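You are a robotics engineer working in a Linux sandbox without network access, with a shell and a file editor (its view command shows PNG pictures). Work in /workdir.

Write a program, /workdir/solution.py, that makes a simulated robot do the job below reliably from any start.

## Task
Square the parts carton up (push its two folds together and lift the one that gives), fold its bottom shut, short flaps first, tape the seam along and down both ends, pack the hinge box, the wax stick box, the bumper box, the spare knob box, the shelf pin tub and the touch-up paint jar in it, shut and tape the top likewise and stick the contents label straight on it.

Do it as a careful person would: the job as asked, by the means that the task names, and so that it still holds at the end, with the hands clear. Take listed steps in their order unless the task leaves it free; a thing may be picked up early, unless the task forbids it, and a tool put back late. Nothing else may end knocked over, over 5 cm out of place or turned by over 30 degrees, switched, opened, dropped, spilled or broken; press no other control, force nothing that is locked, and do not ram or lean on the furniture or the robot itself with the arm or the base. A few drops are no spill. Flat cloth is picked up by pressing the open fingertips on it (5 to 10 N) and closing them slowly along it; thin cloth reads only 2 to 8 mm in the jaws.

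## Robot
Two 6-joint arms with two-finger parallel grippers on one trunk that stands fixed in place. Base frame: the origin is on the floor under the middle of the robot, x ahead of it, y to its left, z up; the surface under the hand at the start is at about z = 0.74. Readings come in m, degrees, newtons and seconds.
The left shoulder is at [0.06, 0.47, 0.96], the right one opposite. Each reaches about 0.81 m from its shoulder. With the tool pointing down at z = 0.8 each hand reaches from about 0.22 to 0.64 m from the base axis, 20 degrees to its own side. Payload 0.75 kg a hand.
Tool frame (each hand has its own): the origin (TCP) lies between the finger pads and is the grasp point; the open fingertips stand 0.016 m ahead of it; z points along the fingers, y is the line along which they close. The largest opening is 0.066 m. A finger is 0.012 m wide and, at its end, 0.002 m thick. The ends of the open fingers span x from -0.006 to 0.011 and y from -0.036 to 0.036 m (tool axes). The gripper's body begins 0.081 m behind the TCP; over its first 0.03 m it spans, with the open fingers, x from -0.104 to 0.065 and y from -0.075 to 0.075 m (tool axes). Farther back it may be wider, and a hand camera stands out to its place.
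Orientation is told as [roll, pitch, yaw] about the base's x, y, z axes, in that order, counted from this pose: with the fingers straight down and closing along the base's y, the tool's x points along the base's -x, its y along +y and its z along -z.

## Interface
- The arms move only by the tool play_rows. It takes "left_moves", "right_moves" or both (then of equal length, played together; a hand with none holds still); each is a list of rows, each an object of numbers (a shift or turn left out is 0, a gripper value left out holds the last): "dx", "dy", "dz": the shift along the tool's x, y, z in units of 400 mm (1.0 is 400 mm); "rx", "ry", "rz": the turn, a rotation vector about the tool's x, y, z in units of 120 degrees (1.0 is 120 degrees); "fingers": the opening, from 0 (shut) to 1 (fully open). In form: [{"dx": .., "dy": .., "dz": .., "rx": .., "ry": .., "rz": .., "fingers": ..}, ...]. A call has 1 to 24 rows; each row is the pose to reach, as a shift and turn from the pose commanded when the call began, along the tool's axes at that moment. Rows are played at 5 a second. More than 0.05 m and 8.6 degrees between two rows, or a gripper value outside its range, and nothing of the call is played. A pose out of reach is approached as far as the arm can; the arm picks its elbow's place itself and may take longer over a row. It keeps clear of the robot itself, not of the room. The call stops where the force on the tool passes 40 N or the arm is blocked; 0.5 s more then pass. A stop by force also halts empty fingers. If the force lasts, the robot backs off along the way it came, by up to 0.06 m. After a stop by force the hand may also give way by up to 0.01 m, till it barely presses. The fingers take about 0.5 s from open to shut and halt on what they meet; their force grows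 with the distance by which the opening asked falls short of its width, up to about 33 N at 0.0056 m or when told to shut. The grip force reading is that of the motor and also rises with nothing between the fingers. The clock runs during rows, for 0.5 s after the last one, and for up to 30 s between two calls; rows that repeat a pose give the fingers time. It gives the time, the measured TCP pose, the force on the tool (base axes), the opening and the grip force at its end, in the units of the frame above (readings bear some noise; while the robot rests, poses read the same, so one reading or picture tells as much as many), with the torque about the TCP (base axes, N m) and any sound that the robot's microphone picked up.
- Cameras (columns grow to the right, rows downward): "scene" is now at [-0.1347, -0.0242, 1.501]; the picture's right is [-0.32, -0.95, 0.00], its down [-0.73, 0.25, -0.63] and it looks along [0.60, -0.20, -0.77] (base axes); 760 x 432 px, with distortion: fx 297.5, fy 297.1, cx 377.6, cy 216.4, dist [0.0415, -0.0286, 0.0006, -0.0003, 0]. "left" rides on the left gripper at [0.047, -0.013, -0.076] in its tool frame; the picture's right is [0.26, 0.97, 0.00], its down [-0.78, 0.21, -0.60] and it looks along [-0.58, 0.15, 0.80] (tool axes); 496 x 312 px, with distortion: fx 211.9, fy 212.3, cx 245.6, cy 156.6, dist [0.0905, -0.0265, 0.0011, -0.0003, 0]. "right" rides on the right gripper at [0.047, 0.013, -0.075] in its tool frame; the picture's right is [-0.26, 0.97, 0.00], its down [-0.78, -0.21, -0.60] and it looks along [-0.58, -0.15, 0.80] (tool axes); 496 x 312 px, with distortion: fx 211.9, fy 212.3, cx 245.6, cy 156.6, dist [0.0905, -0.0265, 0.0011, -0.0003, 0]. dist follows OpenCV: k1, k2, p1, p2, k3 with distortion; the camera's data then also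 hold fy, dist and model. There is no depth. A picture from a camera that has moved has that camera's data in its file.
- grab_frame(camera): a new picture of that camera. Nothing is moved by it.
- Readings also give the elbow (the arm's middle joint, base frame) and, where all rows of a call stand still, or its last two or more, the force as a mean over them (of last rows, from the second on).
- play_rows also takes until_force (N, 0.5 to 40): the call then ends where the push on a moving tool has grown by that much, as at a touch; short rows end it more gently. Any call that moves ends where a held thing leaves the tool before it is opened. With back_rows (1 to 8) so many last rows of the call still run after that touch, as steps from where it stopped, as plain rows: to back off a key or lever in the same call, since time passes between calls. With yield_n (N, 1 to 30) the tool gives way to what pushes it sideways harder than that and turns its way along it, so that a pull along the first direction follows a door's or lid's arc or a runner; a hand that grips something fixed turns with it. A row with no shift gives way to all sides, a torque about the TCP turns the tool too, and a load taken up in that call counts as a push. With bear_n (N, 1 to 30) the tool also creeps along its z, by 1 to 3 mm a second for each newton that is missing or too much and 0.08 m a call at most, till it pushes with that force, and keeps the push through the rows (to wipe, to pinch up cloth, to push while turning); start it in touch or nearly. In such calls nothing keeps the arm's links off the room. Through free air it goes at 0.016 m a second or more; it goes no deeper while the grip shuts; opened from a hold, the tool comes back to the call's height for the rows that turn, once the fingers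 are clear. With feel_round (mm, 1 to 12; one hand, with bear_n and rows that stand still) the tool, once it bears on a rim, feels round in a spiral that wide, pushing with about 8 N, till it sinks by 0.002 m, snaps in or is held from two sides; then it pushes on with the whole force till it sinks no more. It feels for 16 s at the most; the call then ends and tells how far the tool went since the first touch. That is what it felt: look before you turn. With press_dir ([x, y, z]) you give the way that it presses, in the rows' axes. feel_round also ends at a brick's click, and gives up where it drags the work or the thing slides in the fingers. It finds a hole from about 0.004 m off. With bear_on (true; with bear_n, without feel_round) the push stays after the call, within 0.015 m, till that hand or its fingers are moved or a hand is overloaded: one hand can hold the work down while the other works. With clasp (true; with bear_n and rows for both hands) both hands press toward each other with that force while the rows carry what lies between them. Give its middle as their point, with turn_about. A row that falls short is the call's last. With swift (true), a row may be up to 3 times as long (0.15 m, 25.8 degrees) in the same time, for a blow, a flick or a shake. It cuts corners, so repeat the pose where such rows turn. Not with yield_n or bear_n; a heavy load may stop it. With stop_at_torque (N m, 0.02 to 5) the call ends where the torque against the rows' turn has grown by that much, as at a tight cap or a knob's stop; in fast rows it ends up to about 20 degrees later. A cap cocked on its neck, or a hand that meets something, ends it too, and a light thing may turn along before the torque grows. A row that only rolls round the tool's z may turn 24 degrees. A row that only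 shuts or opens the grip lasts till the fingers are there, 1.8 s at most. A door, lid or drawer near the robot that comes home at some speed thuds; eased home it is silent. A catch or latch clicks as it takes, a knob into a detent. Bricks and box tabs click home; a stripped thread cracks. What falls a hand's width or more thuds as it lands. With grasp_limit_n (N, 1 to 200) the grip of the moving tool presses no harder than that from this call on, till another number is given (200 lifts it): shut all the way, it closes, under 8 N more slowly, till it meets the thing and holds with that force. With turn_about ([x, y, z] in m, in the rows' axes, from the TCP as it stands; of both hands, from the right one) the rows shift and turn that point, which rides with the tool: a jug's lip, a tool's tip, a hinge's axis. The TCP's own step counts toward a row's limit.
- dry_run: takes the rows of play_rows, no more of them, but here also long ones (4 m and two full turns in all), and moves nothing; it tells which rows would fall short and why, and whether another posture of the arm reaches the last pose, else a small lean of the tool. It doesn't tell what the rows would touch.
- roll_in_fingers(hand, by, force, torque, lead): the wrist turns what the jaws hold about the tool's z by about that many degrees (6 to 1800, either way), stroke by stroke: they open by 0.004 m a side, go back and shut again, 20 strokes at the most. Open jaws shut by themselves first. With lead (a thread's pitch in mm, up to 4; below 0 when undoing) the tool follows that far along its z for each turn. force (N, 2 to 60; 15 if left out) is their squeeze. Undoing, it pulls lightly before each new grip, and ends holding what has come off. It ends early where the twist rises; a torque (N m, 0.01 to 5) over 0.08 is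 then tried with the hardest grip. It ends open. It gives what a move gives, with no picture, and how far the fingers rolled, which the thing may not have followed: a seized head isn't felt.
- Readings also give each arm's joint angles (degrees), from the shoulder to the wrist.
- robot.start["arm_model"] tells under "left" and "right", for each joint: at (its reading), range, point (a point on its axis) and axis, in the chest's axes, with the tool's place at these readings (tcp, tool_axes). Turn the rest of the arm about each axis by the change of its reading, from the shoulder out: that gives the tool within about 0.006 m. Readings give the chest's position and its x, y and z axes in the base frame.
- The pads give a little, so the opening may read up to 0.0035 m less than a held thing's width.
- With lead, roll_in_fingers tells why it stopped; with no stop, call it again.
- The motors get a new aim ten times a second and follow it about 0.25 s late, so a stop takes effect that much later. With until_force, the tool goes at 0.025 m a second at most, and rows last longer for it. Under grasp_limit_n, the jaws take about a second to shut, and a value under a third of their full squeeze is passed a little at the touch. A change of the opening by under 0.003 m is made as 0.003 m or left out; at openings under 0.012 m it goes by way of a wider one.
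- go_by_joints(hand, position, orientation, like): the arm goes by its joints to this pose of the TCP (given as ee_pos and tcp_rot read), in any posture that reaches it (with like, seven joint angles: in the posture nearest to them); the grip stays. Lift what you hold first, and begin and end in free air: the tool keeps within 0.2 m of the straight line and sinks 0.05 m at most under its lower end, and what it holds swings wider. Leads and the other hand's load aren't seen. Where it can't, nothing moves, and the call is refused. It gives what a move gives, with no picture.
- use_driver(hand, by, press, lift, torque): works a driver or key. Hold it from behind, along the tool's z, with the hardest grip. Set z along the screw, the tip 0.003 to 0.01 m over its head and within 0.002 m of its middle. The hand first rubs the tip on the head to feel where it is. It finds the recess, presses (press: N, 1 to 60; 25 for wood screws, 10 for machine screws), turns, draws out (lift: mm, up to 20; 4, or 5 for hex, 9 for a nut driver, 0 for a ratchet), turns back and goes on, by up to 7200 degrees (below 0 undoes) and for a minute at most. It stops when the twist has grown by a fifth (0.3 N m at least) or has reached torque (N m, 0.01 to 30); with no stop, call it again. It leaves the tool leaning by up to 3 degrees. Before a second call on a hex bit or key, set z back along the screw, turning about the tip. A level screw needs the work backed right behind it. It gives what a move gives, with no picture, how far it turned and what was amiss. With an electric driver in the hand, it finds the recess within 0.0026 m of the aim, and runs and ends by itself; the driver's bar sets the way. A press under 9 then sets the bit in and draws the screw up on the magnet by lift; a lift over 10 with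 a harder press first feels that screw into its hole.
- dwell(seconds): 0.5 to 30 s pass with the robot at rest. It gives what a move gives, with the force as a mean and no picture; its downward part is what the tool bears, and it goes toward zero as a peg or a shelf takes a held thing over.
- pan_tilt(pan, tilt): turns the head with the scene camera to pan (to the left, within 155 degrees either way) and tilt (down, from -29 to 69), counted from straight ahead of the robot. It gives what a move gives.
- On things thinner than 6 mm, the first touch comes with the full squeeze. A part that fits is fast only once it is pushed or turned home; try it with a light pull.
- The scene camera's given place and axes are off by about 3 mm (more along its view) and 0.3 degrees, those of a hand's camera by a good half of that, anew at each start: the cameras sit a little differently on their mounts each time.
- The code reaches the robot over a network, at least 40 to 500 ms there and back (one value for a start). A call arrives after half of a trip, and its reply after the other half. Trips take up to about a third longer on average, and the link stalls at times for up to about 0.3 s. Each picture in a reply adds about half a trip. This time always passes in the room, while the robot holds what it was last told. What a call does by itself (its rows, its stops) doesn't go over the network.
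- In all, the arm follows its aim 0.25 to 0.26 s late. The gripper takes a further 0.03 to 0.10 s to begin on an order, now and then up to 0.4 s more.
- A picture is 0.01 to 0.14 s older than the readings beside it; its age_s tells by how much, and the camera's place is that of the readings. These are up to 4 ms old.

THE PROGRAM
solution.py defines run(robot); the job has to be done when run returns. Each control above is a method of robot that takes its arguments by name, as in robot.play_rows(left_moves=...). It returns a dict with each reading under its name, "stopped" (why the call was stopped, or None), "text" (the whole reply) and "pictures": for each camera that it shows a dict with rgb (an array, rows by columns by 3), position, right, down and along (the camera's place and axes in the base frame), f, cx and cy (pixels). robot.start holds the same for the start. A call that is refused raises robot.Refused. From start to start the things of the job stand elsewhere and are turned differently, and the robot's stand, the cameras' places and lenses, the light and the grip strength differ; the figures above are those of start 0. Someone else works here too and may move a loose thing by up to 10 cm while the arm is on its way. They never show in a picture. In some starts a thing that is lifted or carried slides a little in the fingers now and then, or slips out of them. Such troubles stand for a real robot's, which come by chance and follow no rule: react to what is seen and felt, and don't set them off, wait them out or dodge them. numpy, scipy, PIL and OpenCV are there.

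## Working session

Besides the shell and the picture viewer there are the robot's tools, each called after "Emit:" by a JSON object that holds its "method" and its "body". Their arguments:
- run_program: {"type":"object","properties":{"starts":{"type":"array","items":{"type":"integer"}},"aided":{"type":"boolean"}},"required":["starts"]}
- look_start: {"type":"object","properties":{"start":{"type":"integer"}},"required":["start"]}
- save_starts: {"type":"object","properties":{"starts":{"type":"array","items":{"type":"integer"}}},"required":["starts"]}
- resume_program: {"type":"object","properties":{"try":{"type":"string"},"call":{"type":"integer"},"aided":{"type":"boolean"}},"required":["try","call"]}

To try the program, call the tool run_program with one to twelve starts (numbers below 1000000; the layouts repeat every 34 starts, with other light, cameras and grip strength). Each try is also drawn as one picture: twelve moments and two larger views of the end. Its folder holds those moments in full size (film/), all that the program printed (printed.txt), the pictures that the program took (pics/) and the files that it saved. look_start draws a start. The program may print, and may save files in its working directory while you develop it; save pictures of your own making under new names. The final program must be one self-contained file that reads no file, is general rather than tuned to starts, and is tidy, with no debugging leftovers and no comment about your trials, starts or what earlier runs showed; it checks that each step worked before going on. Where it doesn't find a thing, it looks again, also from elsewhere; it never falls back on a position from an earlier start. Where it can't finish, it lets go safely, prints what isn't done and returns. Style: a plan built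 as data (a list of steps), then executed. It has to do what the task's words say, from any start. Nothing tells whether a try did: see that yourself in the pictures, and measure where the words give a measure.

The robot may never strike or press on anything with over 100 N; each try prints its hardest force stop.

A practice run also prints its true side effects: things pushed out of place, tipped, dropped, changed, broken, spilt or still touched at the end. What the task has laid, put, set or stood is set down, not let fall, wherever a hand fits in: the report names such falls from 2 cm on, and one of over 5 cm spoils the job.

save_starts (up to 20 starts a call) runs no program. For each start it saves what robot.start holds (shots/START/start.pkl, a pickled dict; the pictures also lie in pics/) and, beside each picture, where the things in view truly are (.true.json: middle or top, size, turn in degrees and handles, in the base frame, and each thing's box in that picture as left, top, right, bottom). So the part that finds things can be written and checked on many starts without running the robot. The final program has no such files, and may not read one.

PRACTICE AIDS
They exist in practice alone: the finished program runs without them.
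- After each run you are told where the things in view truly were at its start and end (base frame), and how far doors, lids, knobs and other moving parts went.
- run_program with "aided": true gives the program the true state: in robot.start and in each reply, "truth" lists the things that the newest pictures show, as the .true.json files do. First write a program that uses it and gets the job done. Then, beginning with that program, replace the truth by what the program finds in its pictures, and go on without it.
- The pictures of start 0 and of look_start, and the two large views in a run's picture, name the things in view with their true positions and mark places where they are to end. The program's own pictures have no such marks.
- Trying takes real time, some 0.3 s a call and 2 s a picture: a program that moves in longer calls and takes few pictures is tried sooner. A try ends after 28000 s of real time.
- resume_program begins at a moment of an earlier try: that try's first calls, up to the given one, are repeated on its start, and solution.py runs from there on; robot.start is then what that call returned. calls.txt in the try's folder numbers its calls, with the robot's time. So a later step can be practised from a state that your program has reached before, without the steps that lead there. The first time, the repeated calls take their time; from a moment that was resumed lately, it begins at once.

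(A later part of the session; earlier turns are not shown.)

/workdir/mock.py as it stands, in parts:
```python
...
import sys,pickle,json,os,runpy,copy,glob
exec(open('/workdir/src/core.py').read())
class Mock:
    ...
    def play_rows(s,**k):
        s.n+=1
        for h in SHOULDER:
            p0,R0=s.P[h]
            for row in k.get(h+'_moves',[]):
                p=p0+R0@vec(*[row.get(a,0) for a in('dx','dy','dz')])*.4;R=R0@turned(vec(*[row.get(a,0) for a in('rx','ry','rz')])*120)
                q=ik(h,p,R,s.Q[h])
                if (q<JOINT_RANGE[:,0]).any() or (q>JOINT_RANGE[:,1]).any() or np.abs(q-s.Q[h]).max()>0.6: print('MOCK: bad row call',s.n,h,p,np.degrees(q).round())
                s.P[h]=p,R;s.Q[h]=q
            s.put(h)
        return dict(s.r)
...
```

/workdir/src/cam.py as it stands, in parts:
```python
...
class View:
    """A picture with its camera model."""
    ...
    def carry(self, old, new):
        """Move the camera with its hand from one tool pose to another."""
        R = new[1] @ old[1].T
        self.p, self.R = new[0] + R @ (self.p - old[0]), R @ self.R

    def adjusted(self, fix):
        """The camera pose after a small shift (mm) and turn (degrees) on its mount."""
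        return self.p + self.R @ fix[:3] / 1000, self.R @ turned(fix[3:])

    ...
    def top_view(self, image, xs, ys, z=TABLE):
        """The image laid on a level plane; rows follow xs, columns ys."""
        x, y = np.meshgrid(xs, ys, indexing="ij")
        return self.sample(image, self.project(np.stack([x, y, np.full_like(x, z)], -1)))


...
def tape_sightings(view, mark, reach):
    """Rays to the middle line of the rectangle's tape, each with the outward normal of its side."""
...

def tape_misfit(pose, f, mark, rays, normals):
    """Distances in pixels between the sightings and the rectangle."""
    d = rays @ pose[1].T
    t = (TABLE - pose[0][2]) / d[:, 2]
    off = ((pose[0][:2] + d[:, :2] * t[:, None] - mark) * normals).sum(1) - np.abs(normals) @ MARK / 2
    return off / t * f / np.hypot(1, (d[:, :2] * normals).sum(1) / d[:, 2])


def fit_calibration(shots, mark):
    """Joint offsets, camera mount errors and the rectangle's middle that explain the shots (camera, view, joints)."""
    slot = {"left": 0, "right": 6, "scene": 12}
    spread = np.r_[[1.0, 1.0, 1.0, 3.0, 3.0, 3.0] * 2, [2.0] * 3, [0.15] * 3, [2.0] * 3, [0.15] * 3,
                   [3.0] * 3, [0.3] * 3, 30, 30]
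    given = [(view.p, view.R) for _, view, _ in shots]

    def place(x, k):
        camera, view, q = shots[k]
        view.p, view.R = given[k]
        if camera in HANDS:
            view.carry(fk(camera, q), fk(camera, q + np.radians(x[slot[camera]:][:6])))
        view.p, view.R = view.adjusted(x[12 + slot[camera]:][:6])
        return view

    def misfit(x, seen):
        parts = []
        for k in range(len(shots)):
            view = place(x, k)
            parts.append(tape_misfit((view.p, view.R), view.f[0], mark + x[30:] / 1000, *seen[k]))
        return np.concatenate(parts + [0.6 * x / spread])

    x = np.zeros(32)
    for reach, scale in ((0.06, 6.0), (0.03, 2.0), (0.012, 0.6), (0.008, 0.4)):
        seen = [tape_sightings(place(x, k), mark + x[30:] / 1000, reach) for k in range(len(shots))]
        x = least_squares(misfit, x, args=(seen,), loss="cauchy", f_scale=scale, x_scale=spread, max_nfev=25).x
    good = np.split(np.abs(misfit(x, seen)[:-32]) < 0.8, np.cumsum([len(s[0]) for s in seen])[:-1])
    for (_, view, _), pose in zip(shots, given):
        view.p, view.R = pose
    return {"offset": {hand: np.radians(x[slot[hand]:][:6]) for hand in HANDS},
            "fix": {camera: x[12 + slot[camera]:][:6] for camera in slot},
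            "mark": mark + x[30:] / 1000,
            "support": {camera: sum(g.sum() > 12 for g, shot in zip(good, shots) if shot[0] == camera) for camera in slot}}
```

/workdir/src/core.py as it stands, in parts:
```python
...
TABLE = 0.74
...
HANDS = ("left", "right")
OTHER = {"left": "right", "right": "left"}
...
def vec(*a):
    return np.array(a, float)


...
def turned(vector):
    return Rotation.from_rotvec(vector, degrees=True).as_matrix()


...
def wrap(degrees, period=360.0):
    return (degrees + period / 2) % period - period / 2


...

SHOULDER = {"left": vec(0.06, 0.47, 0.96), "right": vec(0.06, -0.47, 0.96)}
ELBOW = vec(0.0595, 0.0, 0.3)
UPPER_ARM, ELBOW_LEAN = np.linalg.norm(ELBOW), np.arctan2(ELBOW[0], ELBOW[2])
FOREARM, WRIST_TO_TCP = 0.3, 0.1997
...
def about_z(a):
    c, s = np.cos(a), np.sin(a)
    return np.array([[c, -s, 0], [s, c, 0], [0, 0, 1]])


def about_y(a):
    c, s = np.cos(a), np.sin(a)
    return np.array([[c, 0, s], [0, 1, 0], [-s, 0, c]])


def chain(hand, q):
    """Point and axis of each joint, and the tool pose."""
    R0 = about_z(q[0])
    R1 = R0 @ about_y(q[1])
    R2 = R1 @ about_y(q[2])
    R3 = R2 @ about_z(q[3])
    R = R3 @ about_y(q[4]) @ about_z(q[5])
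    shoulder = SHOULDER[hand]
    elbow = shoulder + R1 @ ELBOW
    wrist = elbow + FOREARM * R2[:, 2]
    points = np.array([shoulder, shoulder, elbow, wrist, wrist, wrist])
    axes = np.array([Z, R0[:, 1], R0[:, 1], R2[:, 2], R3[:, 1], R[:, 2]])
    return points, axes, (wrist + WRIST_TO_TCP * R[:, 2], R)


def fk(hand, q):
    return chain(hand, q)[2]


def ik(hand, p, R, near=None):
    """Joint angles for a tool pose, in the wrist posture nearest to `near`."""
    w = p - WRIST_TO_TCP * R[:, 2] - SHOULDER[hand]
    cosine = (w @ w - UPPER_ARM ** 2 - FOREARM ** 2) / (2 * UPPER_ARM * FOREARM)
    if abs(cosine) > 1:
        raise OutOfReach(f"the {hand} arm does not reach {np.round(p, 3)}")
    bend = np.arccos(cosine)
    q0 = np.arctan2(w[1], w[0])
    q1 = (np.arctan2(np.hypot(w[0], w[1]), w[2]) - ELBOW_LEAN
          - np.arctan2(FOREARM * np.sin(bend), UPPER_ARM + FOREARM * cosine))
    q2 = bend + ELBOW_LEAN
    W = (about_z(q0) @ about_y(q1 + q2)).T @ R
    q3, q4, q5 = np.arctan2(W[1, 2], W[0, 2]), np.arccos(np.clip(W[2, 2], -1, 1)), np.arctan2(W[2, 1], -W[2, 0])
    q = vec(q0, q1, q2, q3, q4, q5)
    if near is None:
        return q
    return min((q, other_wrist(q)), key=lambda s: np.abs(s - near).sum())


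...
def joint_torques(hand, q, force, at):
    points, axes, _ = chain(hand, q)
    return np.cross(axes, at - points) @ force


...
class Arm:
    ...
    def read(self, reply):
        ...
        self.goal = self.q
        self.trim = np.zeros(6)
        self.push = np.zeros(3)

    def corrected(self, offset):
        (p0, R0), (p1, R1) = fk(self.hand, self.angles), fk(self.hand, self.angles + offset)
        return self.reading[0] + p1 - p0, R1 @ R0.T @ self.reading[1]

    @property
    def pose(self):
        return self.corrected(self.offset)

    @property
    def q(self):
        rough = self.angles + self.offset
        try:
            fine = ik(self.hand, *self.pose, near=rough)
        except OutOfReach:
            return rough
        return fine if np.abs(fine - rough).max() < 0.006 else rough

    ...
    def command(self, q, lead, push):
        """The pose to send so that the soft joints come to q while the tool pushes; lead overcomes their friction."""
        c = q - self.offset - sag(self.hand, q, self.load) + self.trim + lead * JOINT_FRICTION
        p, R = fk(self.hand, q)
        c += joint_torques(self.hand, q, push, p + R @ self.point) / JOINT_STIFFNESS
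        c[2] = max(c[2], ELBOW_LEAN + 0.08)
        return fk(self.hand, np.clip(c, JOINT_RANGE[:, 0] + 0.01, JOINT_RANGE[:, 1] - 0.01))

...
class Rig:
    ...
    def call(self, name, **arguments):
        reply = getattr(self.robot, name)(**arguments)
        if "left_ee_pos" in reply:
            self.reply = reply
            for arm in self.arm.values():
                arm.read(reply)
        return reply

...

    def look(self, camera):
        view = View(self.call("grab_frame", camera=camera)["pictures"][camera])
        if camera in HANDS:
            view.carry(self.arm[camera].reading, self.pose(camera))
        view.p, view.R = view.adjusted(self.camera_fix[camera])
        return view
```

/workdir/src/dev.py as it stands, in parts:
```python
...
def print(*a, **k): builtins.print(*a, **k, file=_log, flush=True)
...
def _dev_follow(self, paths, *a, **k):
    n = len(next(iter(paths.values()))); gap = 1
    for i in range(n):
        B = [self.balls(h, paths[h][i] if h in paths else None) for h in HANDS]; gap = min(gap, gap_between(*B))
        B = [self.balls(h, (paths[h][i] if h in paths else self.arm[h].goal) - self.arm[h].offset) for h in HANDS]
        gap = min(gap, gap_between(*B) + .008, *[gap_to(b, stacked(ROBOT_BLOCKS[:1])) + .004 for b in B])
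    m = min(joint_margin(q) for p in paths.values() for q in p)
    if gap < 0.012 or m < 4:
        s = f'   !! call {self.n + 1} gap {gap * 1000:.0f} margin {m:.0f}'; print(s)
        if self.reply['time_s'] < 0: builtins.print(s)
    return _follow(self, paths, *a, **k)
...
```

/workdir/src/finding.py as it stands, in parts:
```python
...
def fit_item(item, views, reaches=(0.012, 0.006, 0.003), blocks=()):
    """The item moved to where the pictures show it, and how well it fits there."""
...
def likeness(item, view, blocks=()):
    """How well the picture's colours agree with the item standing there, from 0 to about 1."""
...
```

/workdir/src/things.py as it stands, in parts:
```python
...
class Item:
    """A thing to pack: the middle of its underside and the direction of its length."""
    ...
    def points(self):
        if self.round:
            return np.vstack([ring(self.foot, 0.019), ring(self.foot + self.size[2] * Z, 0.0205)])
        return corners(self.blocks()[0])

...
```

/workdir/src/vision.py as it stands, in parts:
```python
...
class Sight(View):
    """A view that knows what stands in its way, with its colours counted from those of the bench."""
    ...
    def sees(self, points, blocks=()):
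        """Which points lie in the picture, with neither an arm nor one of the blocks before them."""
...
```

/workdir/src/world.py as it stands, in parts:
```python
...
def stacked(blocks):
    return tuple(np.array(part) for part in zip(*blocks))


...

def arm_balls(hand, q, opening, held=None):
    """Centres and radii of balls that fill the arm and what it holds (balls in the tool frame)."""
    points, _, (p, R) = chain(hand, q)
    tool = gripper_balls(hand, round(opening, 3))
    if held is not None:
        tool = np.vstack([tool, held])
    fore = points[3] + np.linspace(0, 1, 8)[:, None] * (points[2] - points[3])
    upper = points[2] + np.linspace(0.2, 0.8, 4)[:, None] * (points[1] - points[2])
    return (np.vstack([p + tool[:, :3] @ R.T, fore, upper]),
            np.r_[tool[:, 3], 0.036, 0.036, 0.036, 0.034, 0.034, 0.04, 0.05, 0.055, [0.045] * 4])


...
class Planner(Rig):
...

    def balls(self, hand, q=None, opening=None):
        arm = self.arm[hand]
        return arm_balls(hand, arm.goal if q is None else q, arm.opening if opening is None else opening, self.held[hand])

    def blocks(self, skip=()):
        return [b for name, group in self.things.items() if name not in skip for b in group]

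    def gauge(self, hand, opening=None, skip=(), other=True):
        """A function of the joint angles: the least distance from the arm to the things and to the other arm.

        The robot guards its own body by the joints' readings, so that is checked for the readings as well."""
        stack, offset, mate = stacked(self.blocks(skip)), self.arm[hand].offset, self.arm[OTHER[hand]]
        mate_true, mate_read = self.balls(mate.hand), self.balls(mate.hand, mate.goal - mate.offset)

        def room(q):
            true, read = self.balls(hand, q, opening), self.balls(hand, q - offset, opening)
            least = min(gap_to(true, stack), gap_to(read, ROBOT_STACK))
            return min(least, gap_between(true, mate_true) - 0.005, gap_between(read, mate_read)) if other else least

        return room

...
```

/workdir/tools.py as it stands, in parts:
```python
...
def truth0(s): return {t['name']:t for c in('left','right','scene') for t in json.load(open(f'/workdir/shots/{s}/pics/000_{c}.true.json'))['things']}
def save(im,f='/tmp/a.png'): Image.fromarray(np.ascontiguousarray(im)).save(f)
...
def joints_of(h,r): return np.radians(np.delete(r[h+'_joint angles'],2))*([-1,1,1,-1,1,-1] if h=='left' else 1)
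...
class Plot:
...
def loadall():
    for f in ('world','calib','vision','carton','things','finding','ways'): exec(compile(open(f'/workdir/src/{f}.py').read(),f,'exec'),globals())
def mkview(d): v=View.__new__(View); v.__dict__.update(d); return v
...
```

```bash
cd /workdir; cat > /tmp/w/cal2.py <<'E'
exec(open('/workdir/tools.py').read()); loadall()
TRUE={0:(.48,-.345),2:(.43,-.395),9:(.48,-.245),18:(.43,-.445)}
D=[]
for s in TRUE:
    S,_=pickle.load(open(f'/workdir/runs/073_start{s}/shots.pkl','rb')); f=pickle.load(open(f'/workdir/cache/cal{s}.pkl','rb'))
    for h in HANDS:
        rows=[]
        for c,d,q in S:
            if c!=h: continue
            v=mkview(d); p,R=fk(h,q); loc=(R.T@(v.p-p),R.T@v.R)
            v.carry(fk(h,q),fk(h,q+f['offset'][h])); v.p,v.R=v.adjusted(f['fix'][h]); rays,nor=tape_sightings(v,f['mark'],.008)
            pts,ax,(p,R)=chain(h,q)
            tq=(joint_torques(h,q,-5.5*Z,pts[2])*[0,1,0,0,0,0]+joint_torques(h,q,-6.9*Z,(pts[2]+pts[3])/2)*[0,1,1,0,0,0]+joint_torques(h,q,-8.8*Z,pts[3]+.08*R[:,2]))
            if len(rays): rows.append((q,loc,v.f[0],rays,nor,tq))
        D.append((s,h,rows,np.r_[np.degrees(f['offset'][h]),f['fix'][h]]))
SP=np.r_[.7,.4,.5,2,2,2.5,1,1,3.5,.15,.15,.15]
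EX={'none':0,'flex':3,'shoulder':3,'shoulderz':1,'focal':1,'links':2,'tilt':2,'size':2,'gain':6}
def res(x,rows,h,s,kind):
    e=x[12:]; out=[]
    for q,loc,f,rays,nor,tq in rows:
        qq=q+np.radians(x[:6])
        if kind=='flex': qq=qq+np.radians(tq*[0,e[0]*.1,e[1]*.1,0,e[2],0])
        if kind=='gain': qq=qq+e*.005*(q-[0,0,1.5,0,1,0])
        pts,_,(p,R)=chain(h,qq)
        if kind=='shoulder': p=p+e*.003
        if kind=='shoulderz': p=p+e*.003*Z
        if kind=='links': p=p+(pts[2]-pts[1])*e[0]*.01+(pts[3]-pts[2])*e[1]*.01
        if kind=='tilt': T=turned(vec(e[0],e[1],0)*.3); p=pts[0]+T@(p-pts[0]); R=T@R
        cp,cR=p+R@loc[0],R@loc[1]; cp,cR=cp+cR@x[6:9]/1000,cR@turned(x[9:12])
        if kind=='focal': rays=rays*[1+e[0]*.01,1+e[0]*.01,1]
        globals()['MARK']=vec(.328,.438)+(e*.002 if kind=='size' else 0)
        out.append(tape_misfit((cp,cR),f,vec(*TRUE[s]),rays,nor))
    return np.concatenate(out+[.4*x[:12]/SP,.1*e])
for kind,n in EX.items():
    o=f'{kind:9s}'; tot=0
    for s,h,rows,x0 in D:
        r=least_squares(res,np.r_[x0,np.zeros(n)],args=(rows,h,s,kind),loss='cauchy',f_scale=.4); tot+=r.cost*2/.16
        o+=f' {r.cost*2/.16:.0f}'+(str(r.x[12:].round(1)).replace('  ',' ') if 0<n<4 else '')
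    print(f'{tot:.0f}',o)
E
python3 /tmp/w/cal2.py
```

```text
1013 none      240 208 70 202 89 88 39 77
804 flex      162[ 1.4 -5.  0.7] 188[ 0.7 -0.3 -0.1] 53[ 0.4 -1.1 0. ] 151[ 1.2 -6.6 1.3] 71[-0.2 -6.6 0.5] 76[-0.4 -1.3 -0.1] 37[-0.1 -0.3 -0.1] 66[0. 1. 1.3]
275 shoulder  56[-3.  0.6 0.2] 24[-1.1 -0.3 0.6] 30[-0.4 0.8 -0.3] 26[-1.6 -0.2 -0.3] 53[-1. -0.2 -1.9] 27[ 0.7 -0.1 0.3] 34[ 1.3 0.2 -0.1] 25[-1.2 0.4 0. ]
957 shoulderz 235[-1.] 205[0.3] 69[0.3] 197[-0.8] 67[-1.7] 85[0.6] 38[0.4] 60[-1.6]
999 focal     238[-0.5] 206[-0.3] 69[0.3] 202[-0.3] 83[-0.7] 88[0.1] 36[-0.6] 77[0.]
766 links     159[ 0.4 -1.6] 165[ 0. -1.] 37[-0.6 -0.3] 150[-0.7 -1.1] 88[-0.1 0.2] 70[0.5 0.8] 37[0.1 0.2] 60[-0.7 -0. ]
746 tilt      196[4.9 1.8] 162[-0.6 1.9] 61[1.7 1. ] 155[0.4 2. ] 33[0.5 2.2] 68[ 0.2 -1.1] 34[ 0.7 -0.7] 38[-0.4 1.1]
668 size      141[-1.2 -3.1] 109[-1.5 -1.7] 36[-0.2 -2.1] 201[-1.1 -1.7] 63[ 0.6 -1. ] 56[1. 0.8] 35[-3.4 -0.5] 27[ 3.2 -0.2]
493 gain      111 55 39 94 68 56 34 36
```

```bash
cd /workdir; python3 - <<'E'
s=open('/tmp/w/cal2.py').read()
s=s.replace("EX={'none':0,'flex':3,'shoulder':3,'shoulderz':1,'focal':1,'links':2,'tilt':2,'size':2,'gain':6}","EX={'none':0,'flex':3,'focal':1,'links':2,'tilt':2,'gain':6}")
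s=s.replace("e=x[12:]; out=[]","e=x[15:]; out=[]").replace("if kind=='shoulder': p=p+e*.003","p=p+x[12:15]*.001").replace(".4*x[:12]/SP,.1*e",".4*x[:12]/SP,.4*x[12:15]/4,.2*e").replace("np.zeros(n)]","np.zeros(n+3)]")
s=s.replace("(str(r.x[12:].round(1)).replace('  ',' ') if 0<n<4 else '')","(str(r.x[15:].round(1)).replace('  ',' ') if 0<n<4 else str(r.x[12:15].round(0)) if n==0 else '')")
s=s.replace("    print(f'{tot:.0f}',o)","        if n==0: J=r.jac; print(s,h,r.x[:6].round(2),r.x[6:12].round(2),'sd',(.15*np.sqrt(np.diag(np.linalg.inv(J.T@J))))[[0,1,2,8,12,13,14]].round(2),len(r.fun))\n    print(f'{tot:.0f}',o)")
open('/tmp/w/cal3.py','w').write(s)
E
python3 /tmp/w/cal3.py; python3 - <<'E'
import pickle
for s in (0,2):
    d=pickle.load(open(f'/workdir/shots/{s}/start.pkl','rb')); print(d['chest position'],d['chest axes']); m=d['arm_model']['left']
    print([j['point'] for j in (m['joints'] if 'joints' in m else m.values()) if isinstance(j,dict)][:4])
E
```

```text
0 left [ 0.11  0.18  0.15 -0.48 -3.22 -3.2 ] [ 1.48 -1.98 -2.92 -0.14 -0.   -0.02] sd [0.02 0.04 0.03 0.1  0.28 0.15 0.4 ] 340
0 right [-0.4  -0.1   0.38  1.08 -1.88 -0.55] [ 0.47 -0.59  5.59 -0.05  0.12  0.05] sd [0.01 0.02 0.01 0.08 0.06 0.08 0.19] 339
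2 left [ 1.11 -0.08 -0.26 -3.58  0.41  0.21] [-0.26 -0.43 -2.26 -0.17  0.1   0.07] sd [0.02 0.04 0.03 0.11 0.25 0.15 0.41] 267
2 right [-0.11 -0.07 -0.02  0.17 -1.26  2.31] [ 0.74  0.61  1.08 -0.13 -0.07 -0.06] sd [0.01 0.03 0.02 0.1  0.08 0.11 0.23] 254
9 left [ 0.31 -0.62  0.   -0.79 -0.28  0.05] [-0.02 -0.28  3.09 -0.06 -0.24 -0.06] sd [0.02 0.04 0.04 0.11 0.3  0.16 0.38] 240
9 right [-0.25  0.14 -0.07  1.04  0.97  0.97] [ 1.42  0.57  0.12 -0.01 -0.03 -0.03] sd [0.02 0.04 0.02 0.1  0.1  0.12 0.27] 222
18 left [-0.72  0.23  0.1   1.77 -0.3  -1.2 ] [ 0.3   0.02 -0.74 -0.11 -0.01 -0.02] sd [0.04 0.07 0.06 0.23 0.67 0.35 0.68] 157
18 right [ 1.36  0.09 -0.09 -3.7  -0.77 -4.52] [-0.12  1.16 -1.54 -0.07 -0.1  -0.06] sd [0.03 0.04 0.04 0.25 0.15 0.26 0.4 ] 190
281 none      57[-9.  2.  1.] 25[-3. -1.  2.] 30[-1.  2. -1.] 27[-5. -1. -1.] 54[-3. -1. -6.] 27[ 2. -0.  1.] 35[ 3.  0. -0.] 25[-4.  1.  0.]
272 flex      55[ 0.2 0.5 -0.2] 24[-0.1 0.6 -0.1] 29[ 0.1 -0. -0. ] 27[-0.  0.1 -0.1] 51[-0.1 -1.1 -0.1] 26[-0. -0.6 0.2] 35[-0.  0. -0.1] 25[-0. -0.1 -0.1]
266 focal     49[-0.8] 24[-0.2] 29[0.2] 27[-0.2] 52[-0.4] 25[-0.4] 34[-0.4] 25[0.3]
256 links     55[ 0.3 -0.3] 24[0.1 0. ] 29[-0.1 -0.2] 27[-0.  0.1] 39[-1.1 -0.5] 26[-0.  0.2] 34[-0.4 0.3] 22[ 0.4 -0.4]
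197 tilt      32[-1. -2.2] 18[ 0.2 -0.5] 27[-0.5 0.3] 27[0.1 0.1] 22[-0.2 1.4] 20[0.1 0.7] 32[ 0.8 -1. ] 19[-0.8 0.2]
244 gain      49 19 28 26 40 25 33 24
[-0.0002, 0.0001, 0.96] [[1.0, -0.0002, 0.0], [0.0002, 1.0, 0.0], [0.0, 0.0, 1.0]]
[]
[-0.0, -0.0002, 0.96] [[1.0, -0.0002, 0.0], [0.0002, 1.0, 0.0], [0.0, 0.0, 1.0]]
[]
```

```bash
cd /workdir
python3 - <<'E'
def sub(f,*pairs):
    s=open(f).read()
    for a,b in pairs:
        assert s.count(a)==1,(f,a,s.count(a)); s=s.replace(a,b)
    open(f,'w').write(s)
sub('src/core.py',
('''SHOULDER = {"left": vec(0.06, 0.47, 0.96), "right": vec(0.06, -0.47, 0.96)}
''','''NOMINAL = {"left": (vec(0.06, 0.47, 0.96), np.eye(3)), "right": (vec(0.06, -0.47, 0.96), np.eye(3))}
MOUNT = dict(NOMINAL)  # where the shoulders truly are; set by the calibration
'''),
('''def chain(hand, q):
    """Point and axis of each joint, and the tool pose."""
    R0 = about_z(q[0])''','''def chain(hand, q, mounts=MOUNT):
    """Point and axis of each joint, and the tool pose."""
    shoulder, base = mounts[hand]
    R0 = base @ about_z(q[0])'''),
("    shoulder = SHOULDER[hand]\n",""),
("axes = np.array([Z, R0[:, 1]","axes = np.array([base[:, 2], R0[:, 1]"),
('''def fk(hand, q):
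    return chain(hand, q)[2]''','''def fk(hand, q, mounts=MOUNT):
    return chain(hand, q, mounts)[2]'''),
("    w = p - WRIST_TO_TCP * R[:, 2] - SHOULDER[hand]\n","    shoulder, base = MOUNT[hand]\n    w = (p - WRIST_TO_TCP * R[:, 2] - shoulder) @ base\n"),
("W = (about_z(q0) @ about_y(q1 + q2)).T @ R","W = (base @ about_z(q0) @ about_y(q1 + q2)).T @ R"),
('''    def corrected(self, offset):
        (p0, R0), (p1, R1) = fk(self.hand, self.angles), fk(self.hand, self.angles + offset)
        return self.reading[0] + p1 - p0, R1 @ R0.T @ self.reading[1]

    @property
    def pose(self):
        return self.corrected(self.offset)
''','''    @property
    def pose(self):
        (p0, R0), (p1, R1) = fk(self.hand, self.angles, NOMINAL), fk(self.hand, self.angles + self.offset)
        return self.reading[0] + p1 - p0, R1 @ R0.T @ self.reading[1]
'''),
("JOINT_RANGE[:, 1] - 0.01))","JOINT_RANGE[:, 1] - 0.01), NOMINAL)"),
('''    def look(self, camera):
        view = View(self.call("grab_frame", camera=camera)["pictures"][camera])
        if camera in HANDS:
            view.carry(self.arm[camera].reading, self.pose(camera))
        view.p, view.R = view.adjusted(self.camera_fix[camera])
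        return view''','''    def picture(self, camera):
        view = View(self.call("grab_frame", camera=camera)["pictures"][camera])
        if camera in HANDS:
            view.carry(self.arm[camera].reading, self.pose(camera))
        view.p, view.R = view.adjusted(self.camera_fix[camera])
        return view'''))
sub('src/world.py',
("def arm_balls(hand, q, opening, held=None):","def arm_balls(hand, q, opening, held=None, mounts=MOUNT):"),
("points, _, (p, R) = chain(hand, q)","points, _, (p, R) = chain(hand, q, mounts)"),
('''    def balls(self, hand, q=None, opening=None):
        arm = self.arm[hand]
        return arm_balls(hand, arm.goal if q is None else q, arm.opening if opening is None else opening, self.held[hand])
''','''    def balls(self, hand, q=None, opening=None, as_read=False):
        arm = self.arm[hand]
        q, opening = arm.goal if q is None else q, arm.opening if opening is None else opening
        return arm_balls(hand, q - as_read * arm.offset, opening, self.held[hand], NOMINAL if as_read else MOUNT)

    def look(self, camera):
        view = self.picture(camera)
        balls = [arm_balls(hand, arm.q, arm.opening) for hand, arm in self.arm.items()]
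        return Sight(view, [np.concatenate(parts) for parts in zip(*balls)])
'''),
('''        stack, offset, mate = stacked(self.blocks(skip)), self.arm[hand].offset, self.arm[OTHER[hand]]
        mate_true, mate_read = self.balls(mate.hand), self.balls(mate.hand, mate.goal - mate.offset)
''','''        stack = stacked(self.blocks(skip))
        mate_true, mate_read = self.balls(OTHER[hand]), self.balls(OTHER[hand], as_read=True)
'''),
("self.balls(hand, q - offset, opening)","self.balls(hand, q, opening, True)"))
s=open('src/cam.py').read(); a=s.index('def fit_calibration')
s=s[:a]+'''def fit_calibration(shots, mark):
    """The errors of the joints, mounts and cameras, and the rectangle's middle, that explain the shots (camera, view, joints).

    Each camera has 17 numbers: its shift (mm) and turn, its arm's joint offsets and the shift (mm) and tilt of the arm's mount."""
    cameras = HANDS + ("scene",)
    arm_spread = [1.0, 1.0, 3.5, 0.15, 0.15, 0.15, 0.7, 0.4, 0.5, 2.0, 2.0, 2.5, 3.0, 3.0, 3.0, 0.3, 0.3]
    spread = np.r_[arm_spread, arm_spread, 1.5, 1.5, 5.0, 0.3, 0.3, 0.3, 30, 30]
    given = [(view.p, view.R) for _, view, _ in shots]

    def errors(x):
        part = {camera: x[17 * k:][:17] for k, camera in enumerate(cameras)}
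        return {"camera": {camera: part[camera][:6] for camera in cameras},
                "offset": {hand: np.radians(part[hand][6:12]) for hand in HANDS},
                "mount": {hand: (NOMINAL[hand][0] + part[hand][12:15] / 1000, turned(np.r_[part[hand][15:], 0])) for hand in HANDS},
                "mark": mark + x[-2:] / 1000}

    def placed_views(fit):
        for (camera, view, q), pose in zip(shots, given):
            view.p, view.R = pose
            if camera in HANDS:
                view.carry(fk(camera, q, NOMINAL), fk(camera, q + fit["offset"][camera], fit["mount"]))
            view.p, view.R = view.adjusted(fit["camera"][camera])
            yield view

    def misfit(x, seen):
        fit = errors(x)
        return np.concatenate([tape_misfit(view, fit["mark"], *sightings) for view, sightings in zip(placed_views(fit), seen)]
                              + [0.4 * x / spread])

    x = np.zeros(len(spread))
    for reach, scale in ((0.06, 6.0), (0.03, 2.0), (0.012, 0.6), (0.008, 0.4)):
        seen = [tape_sightings(view, errors(x)["mark"], reach) for view in placed_views(errors(x))]
        x = least_squares(misfit, x, args=(seen,), loss="cauchy", f_scale=scale, x_scale=spread, max_nfev=25).x
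    good = np.split(np.abs(misfit(x, seen)[:-len(x)]) < 0.6, np.cumsum([len(rays) for rays, _ in seen])[:-1])
    for (_, view, _), pose in zip(shots, given):
        view.p, view.R = pose
    return errors(x), {camera: sum(g.sum() > 12 for g, shot in zip(good, shots) if shot[0] == camera) for camera in cameras}
'''
s=s.replace("def tape_misfit(pose, f, mark, rays, normals):","def tape_misfit(view, mark, rays, normals):").replace("rays @ pose[1].T","rays @ view.R.T").replace("pose[0][2]","view.p[2]").replace("pose[0][:2]","view.p[:2]").replace("off / t * f /","off / t * view.f[0] /")
open('src/cam.py','w').write(s)
sub('src/dev.py',("B = [self.balls(h, (paths[h][i] if h in paths else self.arm[h].goal) - self.arm[h].offset) for h in HANDS]","B = [self.balls(h, paths[h][i] if h in paths else None, as_read=True) for h in HANDS]"))
sub('mock.py',("for h in SHOULDER:","for h in HANDS:"))
E
cat > /tmp/w/v3.py <<'E'
exec(open('/workdir/tools.py').read()); loadall(); import time
NOB=(np.array([[0,0,5.]]),np.array([.01])); TRUE={0:(.48,-.345),2:(.43,-.395),9:(.48,-.245),18:(.43,-.445)}
for s in (0,2,9,18):
  MOUNT.update(NOMINAL)
  S,mark=pickle.load(open(f'/workdir/runs/073_start{s}/shots.pkl','rb')); old=pickle.load(open(f'/workdir/runs/073_start{s}/fit.pkl','rb'))
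  V=pickle.load(open(f'/workdir/runs/073_start{s}/views.pkl','rb')); TT={}; raw=[]
  for cam,d,q,T in V:
    TT.update(T); v=mkview(d); fx=old['fix'][cam]; v.R=v.R@turned(fx[3:]).T; v.p=v.p-v.R@fx[:3]/1000
    if q is not None: q0=q-old['offset'][cam]; v.carry(fk(cam,q),fk(cam,q0)); q=q0
    raw.append((cam,v,q))
  t0=time.time(); f,sup=fit_calibration([(c,mkview(d),q) for c,d,q in S]+raw[1:3],mark); MOUNT.update(f['mount']); dm=(f['mark']-TRUE[s])*1000
  print(dm.round(1),sup,f['camera']['scene'].round(2),f'{time.time()-t0:.0f}s'); pickle.dump(f,open(f'/workdir/cache/cal{s}.pkl','wb'))
  for k,(cam,v,q) in enumerate(raw[:6]):
    if q is not None: v.carry(fk(cam,q,NOMINAL),fk(cam,q+f['offset'][cam])); q=q+f['offset'][cam]
    v.p,v.R=v.adjusted(f['camera'][cam]); v=Sight(v,NOB if cam=='scene' else arm_balls(cam,q,.066)); o=f'{s} {cam[0]}{k}'
    for n in ITEMS:
        t=TT[n]; it=Item(n,vec(*t['centre'][:2],TABLE),t['yaw'])
        if v.sees(it.points()).mean()<.7: o+=' '*26; continue
        it,sc=fit_item(it,[v]); lk=likeness(it,v)
        e=(it.foot[:2]-t['centre'][:2])*1000-dm
        o+=f" |{e[0]:5.1f}{e[1]:5.1f}{0 if it.round else wrap(it.yaw-t['yaw'],180):4.0f} {sc:.2f} {lk:.2f}"
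    print(o)
E
python3 /tmp/w/v3.py
```

```text
[-0.8  0.6] {'left': np.int64(7), 'right': np.int64(7), 'scene': np.int64(3)} [2.74 0.6  1.69 0.1  0.11 0.04] 6s
0 s0 |  0.4 -0.5   1 1.00 0.97 |  4.0  0.1  -1 1.00 0.63 |  2.7  0.7   0 0.94 0.68 |  0.9 -0.2   2 1.00 0.81 |  2.6  1.0   0 1.00 0.80 |  0.8 -0.0   0 0.86 0.00
0 s1 |  1.1 -0.3   1 1.00 0.97 |  4.4  0.2  -0 1.00 0.51 |  3.6  0.7  -0 1.00 0.59 |  1.3 -0.8   1 1.00 0.79 |  2.9  0.6   0 1.00 0.78 |  2.8  0.6   0 1.00 0.00
0 s2 |  0.9 -0.3   1 1.00 0.96 |  3.6  0.0  -1 0.90 0.61 |  3.3  0.8  -0 1.00 0.68 |  1.0 -0.1  -1 1.00 0.84 |  2.8  0.9   0 1.00 0.81 |  0.8 -1.0   0 0.86 0.00
0 l3 | -1.8  0.3  -0 1.00 0.96 | -0.2  0.7   0 1.00 0.90                                                                               | -1.0 -1.0   0 0.95 0.37
0 l4                           |  0.3 -0.1   0 1.00 0.96                           | -1.2 -0.8  -1 0.59 0.89 |  0.5  0.8   0 0.76 0.79 | -0.5 -0.3   0 0.92 0.15
0 l5                                                                               |  0.7  1.1   3 0.56 0.96                           |  0.8  0.3   0 1.00 0.00
[0.7 1.3] {'left': np.int64(7), 'right': np.int64(7), 'scene': np.int64(3)} [ 1.29 -0.1  -5.69 -0.21  0.38 -0.39] 7s
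2 s0 |  1.4  0.3   1 0.95 0.94 |  2.8  0.7   2 0.89 0.42 |  4.4 -0.4  -1 1.00 0.34 |  5.4  0.1 -11 0.79 0.79 |  3.8  0.8   0 0.95 0.88 |  2.4 -1.3   0 0.95 0.00
2 s1 |  1.9  0.3   1 1.00 0.93 |  2.7  0.5   1 0.90 0.45 |  4.4 -0.0  -1 1.00 0.30 |  5.7  0.1 -13 0.71 0.80 |  3.9  0.7   0 1.00 0.90 |  2.7 -0.6   0 1.00 0.00
2 s2 |  1.6  0.7   2 0.92 0.94 |  1.7  0.6   0 0.73 0.52 |  4.4 -0.4  -0 1.00 0.40 |  4.4  1.6  -2 0.83 0.83 |  3.3  0.8   0 0.90 0.90 |  1.4 -0.6   0 1.00 0.00
2 l3 |  0.1 -0.2   0 1.00 0.97                           | -0.3  1.2  -0 1.00 0.82                                                                              
2 l4                           | -0.3 -0.4   1 0.83 0.68                                                     | -0.0 -0.1   0 0.83 0.75 |  0.8 -0.6   0 0.92 0.00
2 l5                                                                                                                                   |  0.7 -1.0   0 0.65 0.12
[-0.2 -2. ] {'left': np.int64(7), 'right': np.int64(7), 'scene': np.int64(3)} [ 0.5  -0.45  2.01  0.38  0.27 -0.16] 8s
9 s0 |  2.0  0.4   0 1.00 0.92 |  2.0 -0.1  -1 0.94 0.53 |  3.4  1.4   2 1.00 0.52 |  3.3  3.3   3 0.75 0.80 |  1.8  0.4   0 1.00 0.91 |  3.5  0.1   0 1.00 0.00
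9 s1 |  2.1  0.4  -4 0.95 0.92 |  3.1 -0.1  -0 1.00 0.50 |  4.4  1.8   1 1.00 0.40 |  2.7  1.7   4 0.86 0.82 |  3.9  1.5   0 1.00 0.92 |  4.0  1.3   0 1.00 0.00
9 s2 |  1.9  0.3  -5 0.96 0.92 |  2.7 -0.2  -0 0.95 0.53 |  4.2  1.6   1 1.00 0.46 |  2.6  2.8   3 0.78 0.82 |  2.8  1.3   0 1.00 0.90 |  2.5  0.7   0 1.00 0.00
9 l3                           | -1.0  0.2  -1 0.92 0.92 | -0.4  0.9  -1 0.51 0.56                                                     | -2.0 -0.9   0 0.84 0.00
9 l4                                                                               |  0.6 -0.4  -1 0.92 0.91                                                    
9 l5                                                     |  0.7 -0.0   0 0.98 0.88 |  1.2  0.5  -1 0.64 0.94 | -0.8  0.1   0 0.74 0.81 |  0.3  0.4   0 0.75 0.00
[ 0.3 -0.5] {'left': np.int64(5), 'right': np.int64(4), 'scene': np.int64(3)} [ 1.99  0.42 -3.05 -0.22  0.31  0.36] 5s
18 s0 | -0.1 -0.5   1 1.00 0.94 |  1.0 -1.4  -0 1.00 0.59 |  5.2 -1.8  -0 1.00 0.55 |  2.4 -1.2   6 0.94 0.87 |  1.6 -0.5   0 1.00 0.88 |  2.4  0.1   0 1.00 0.00
18 s1 |  0.1 -0.3   1 1.00 0.95 |  0.7 -1.3  -0 1.00 0.64 |  5.2 -1.5  -1 1.00 0.52 |  1.9 -1.4   7 0.88 0.88 |  1.5  0.2   0 1.00 0.89 |  2.5 -0.4   0 1.00 0.00
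18 s2 | -0.0 -0.2   0 1.00 0.95 |  0.3 -1.3  -0 1.00 0.76 |  3.8 -1.2  -1 0.83 0.67 |  1.2 -1.2   6 0.85 0.90 |  1.6  0.4   0 1.00 0.91 |  2.5  0.2   0 1.00 0.00
18 l3 | -1.0  0.6  -0 1.00 0.97                                                                                                                                  
18 l4 | -0.1  0.2  -0 0.88 0.89                           |  0.4 -1.1  -0 0.73 0.83 |  0.5 -2.9  -7 0.77 0.95 |  0.3 -0.1   0 0.88 0.95 |  0.8 -0.1   0 0.85 0.00
18 l5                                                     |  2.1 -1.4  -1 0.40 0.66                                                                              
```

```bash
cd /workdir; cat >> tools.py <<'E'
NOB=(np.array([[0,0,5.]]),np.array([.01]))
def calviews(s):
    S,mark=pickle.load(open(f'/workdir/runs/073_start{s}/shots.pkl','rb')); f=pickle.load(open(f'/workdir/cache/cal{s}.pkl','rb')); MOUNT.update(f['mount']); out=[]
    for cam,d,q in S:
        v=mkview(d)
        if q is not None: v.carry(fk(cam,q,NOMINAL),fk(cam,q+f['offset'][cam])); q=q+f['offset'][cam]
        v.p,v.R=v.adjusted(f['camera'][cam]); out.append(Sight(v,NOB if q is None else arm_balls(cam,q,.066)))
    return out
def shotview(s):
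    r=pickle.load(open(f'/workdir/shots/{s}/start.pkl','rb')); B=[arm_balls(h,joints_of(h,r),.066) for h in HANDS]
    return Sight(View(r['pictures']['scene']),[np.concatenate(p) for p in zip(*B)])
E
cat > /tmp/w/v4.py <<'E'
exec(open('/workdir/tools.py').read()); loadall()
rows=[]
for s in (2,9):
    V=calviews(s); xs=np.arange(.72,.18,-.0014); ys=np.arange(.2,-.9,-.0014)
    rows.append(np.hstack([V[0].top_view(V[0].rgb,xs,ys,.748),cv2.resize(V[12].rgb,(613,len(xs)))]))
save(np.vstack(rows))
for s in (0,): 
    T=truth0(s)
    for n in T:
        if 'label' in n or 'carton' in n: print({k:v for k,v in T[n].items() if k in('name','centre','size','yaw','pivot')})
E
python3 /tmp/w/v4.py
```

```text
{'name': 'parts carton inside', 'size': [0.228, 0.158], 'yaw': -90.0}
{'name': 'contents label', 'centre': [0.59, 0.005, 0.815], 'size': [0.076, 0.114, 0.0], 'yaw': -90.0}
{'name': 'parts carton front bottom flap', 'centre': [0.376, -0.26, 0.742], 'pivot': [0.419, -0.26, 0.742]}
{'name': 'parts carton left bottom flap', 'centre': [0.38, -0.225, 0.749], 'pivot': [0.423, -0.225, 0.749]}
{'name': 'parts carton back bottom flap', 'centre': [0.376, -0.43, 0.752], 'pivot': [0.419, -0.43, 0.752]}
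{'name': 'parts carton left wall', 'centre': [0.47, -0.225, 0.749], 'pivot': [0.47, -0.31, 0.75]}
{'name': 'parts carton back wall', 'centre': [0.47, -0.43, 0.752], 'pivot': [0.47, -0.55, 0.75]}
{'name': 'parts carton left top flap', 'centre': [0.56, -0.225, 0.749], 'pivot': [0.517, -0.225, 0.749]}
{'name': 'parts carton front top flap', 'centre': [0.564, -0.26, 0.742], 'pivot': [0.521, -0.26, 0.742]}
{'name': 'parts carton back top flap', 'centre': [0.564, -0.43, 0.752], 'pivot': [0.521, -0.43, 0.752]}
```

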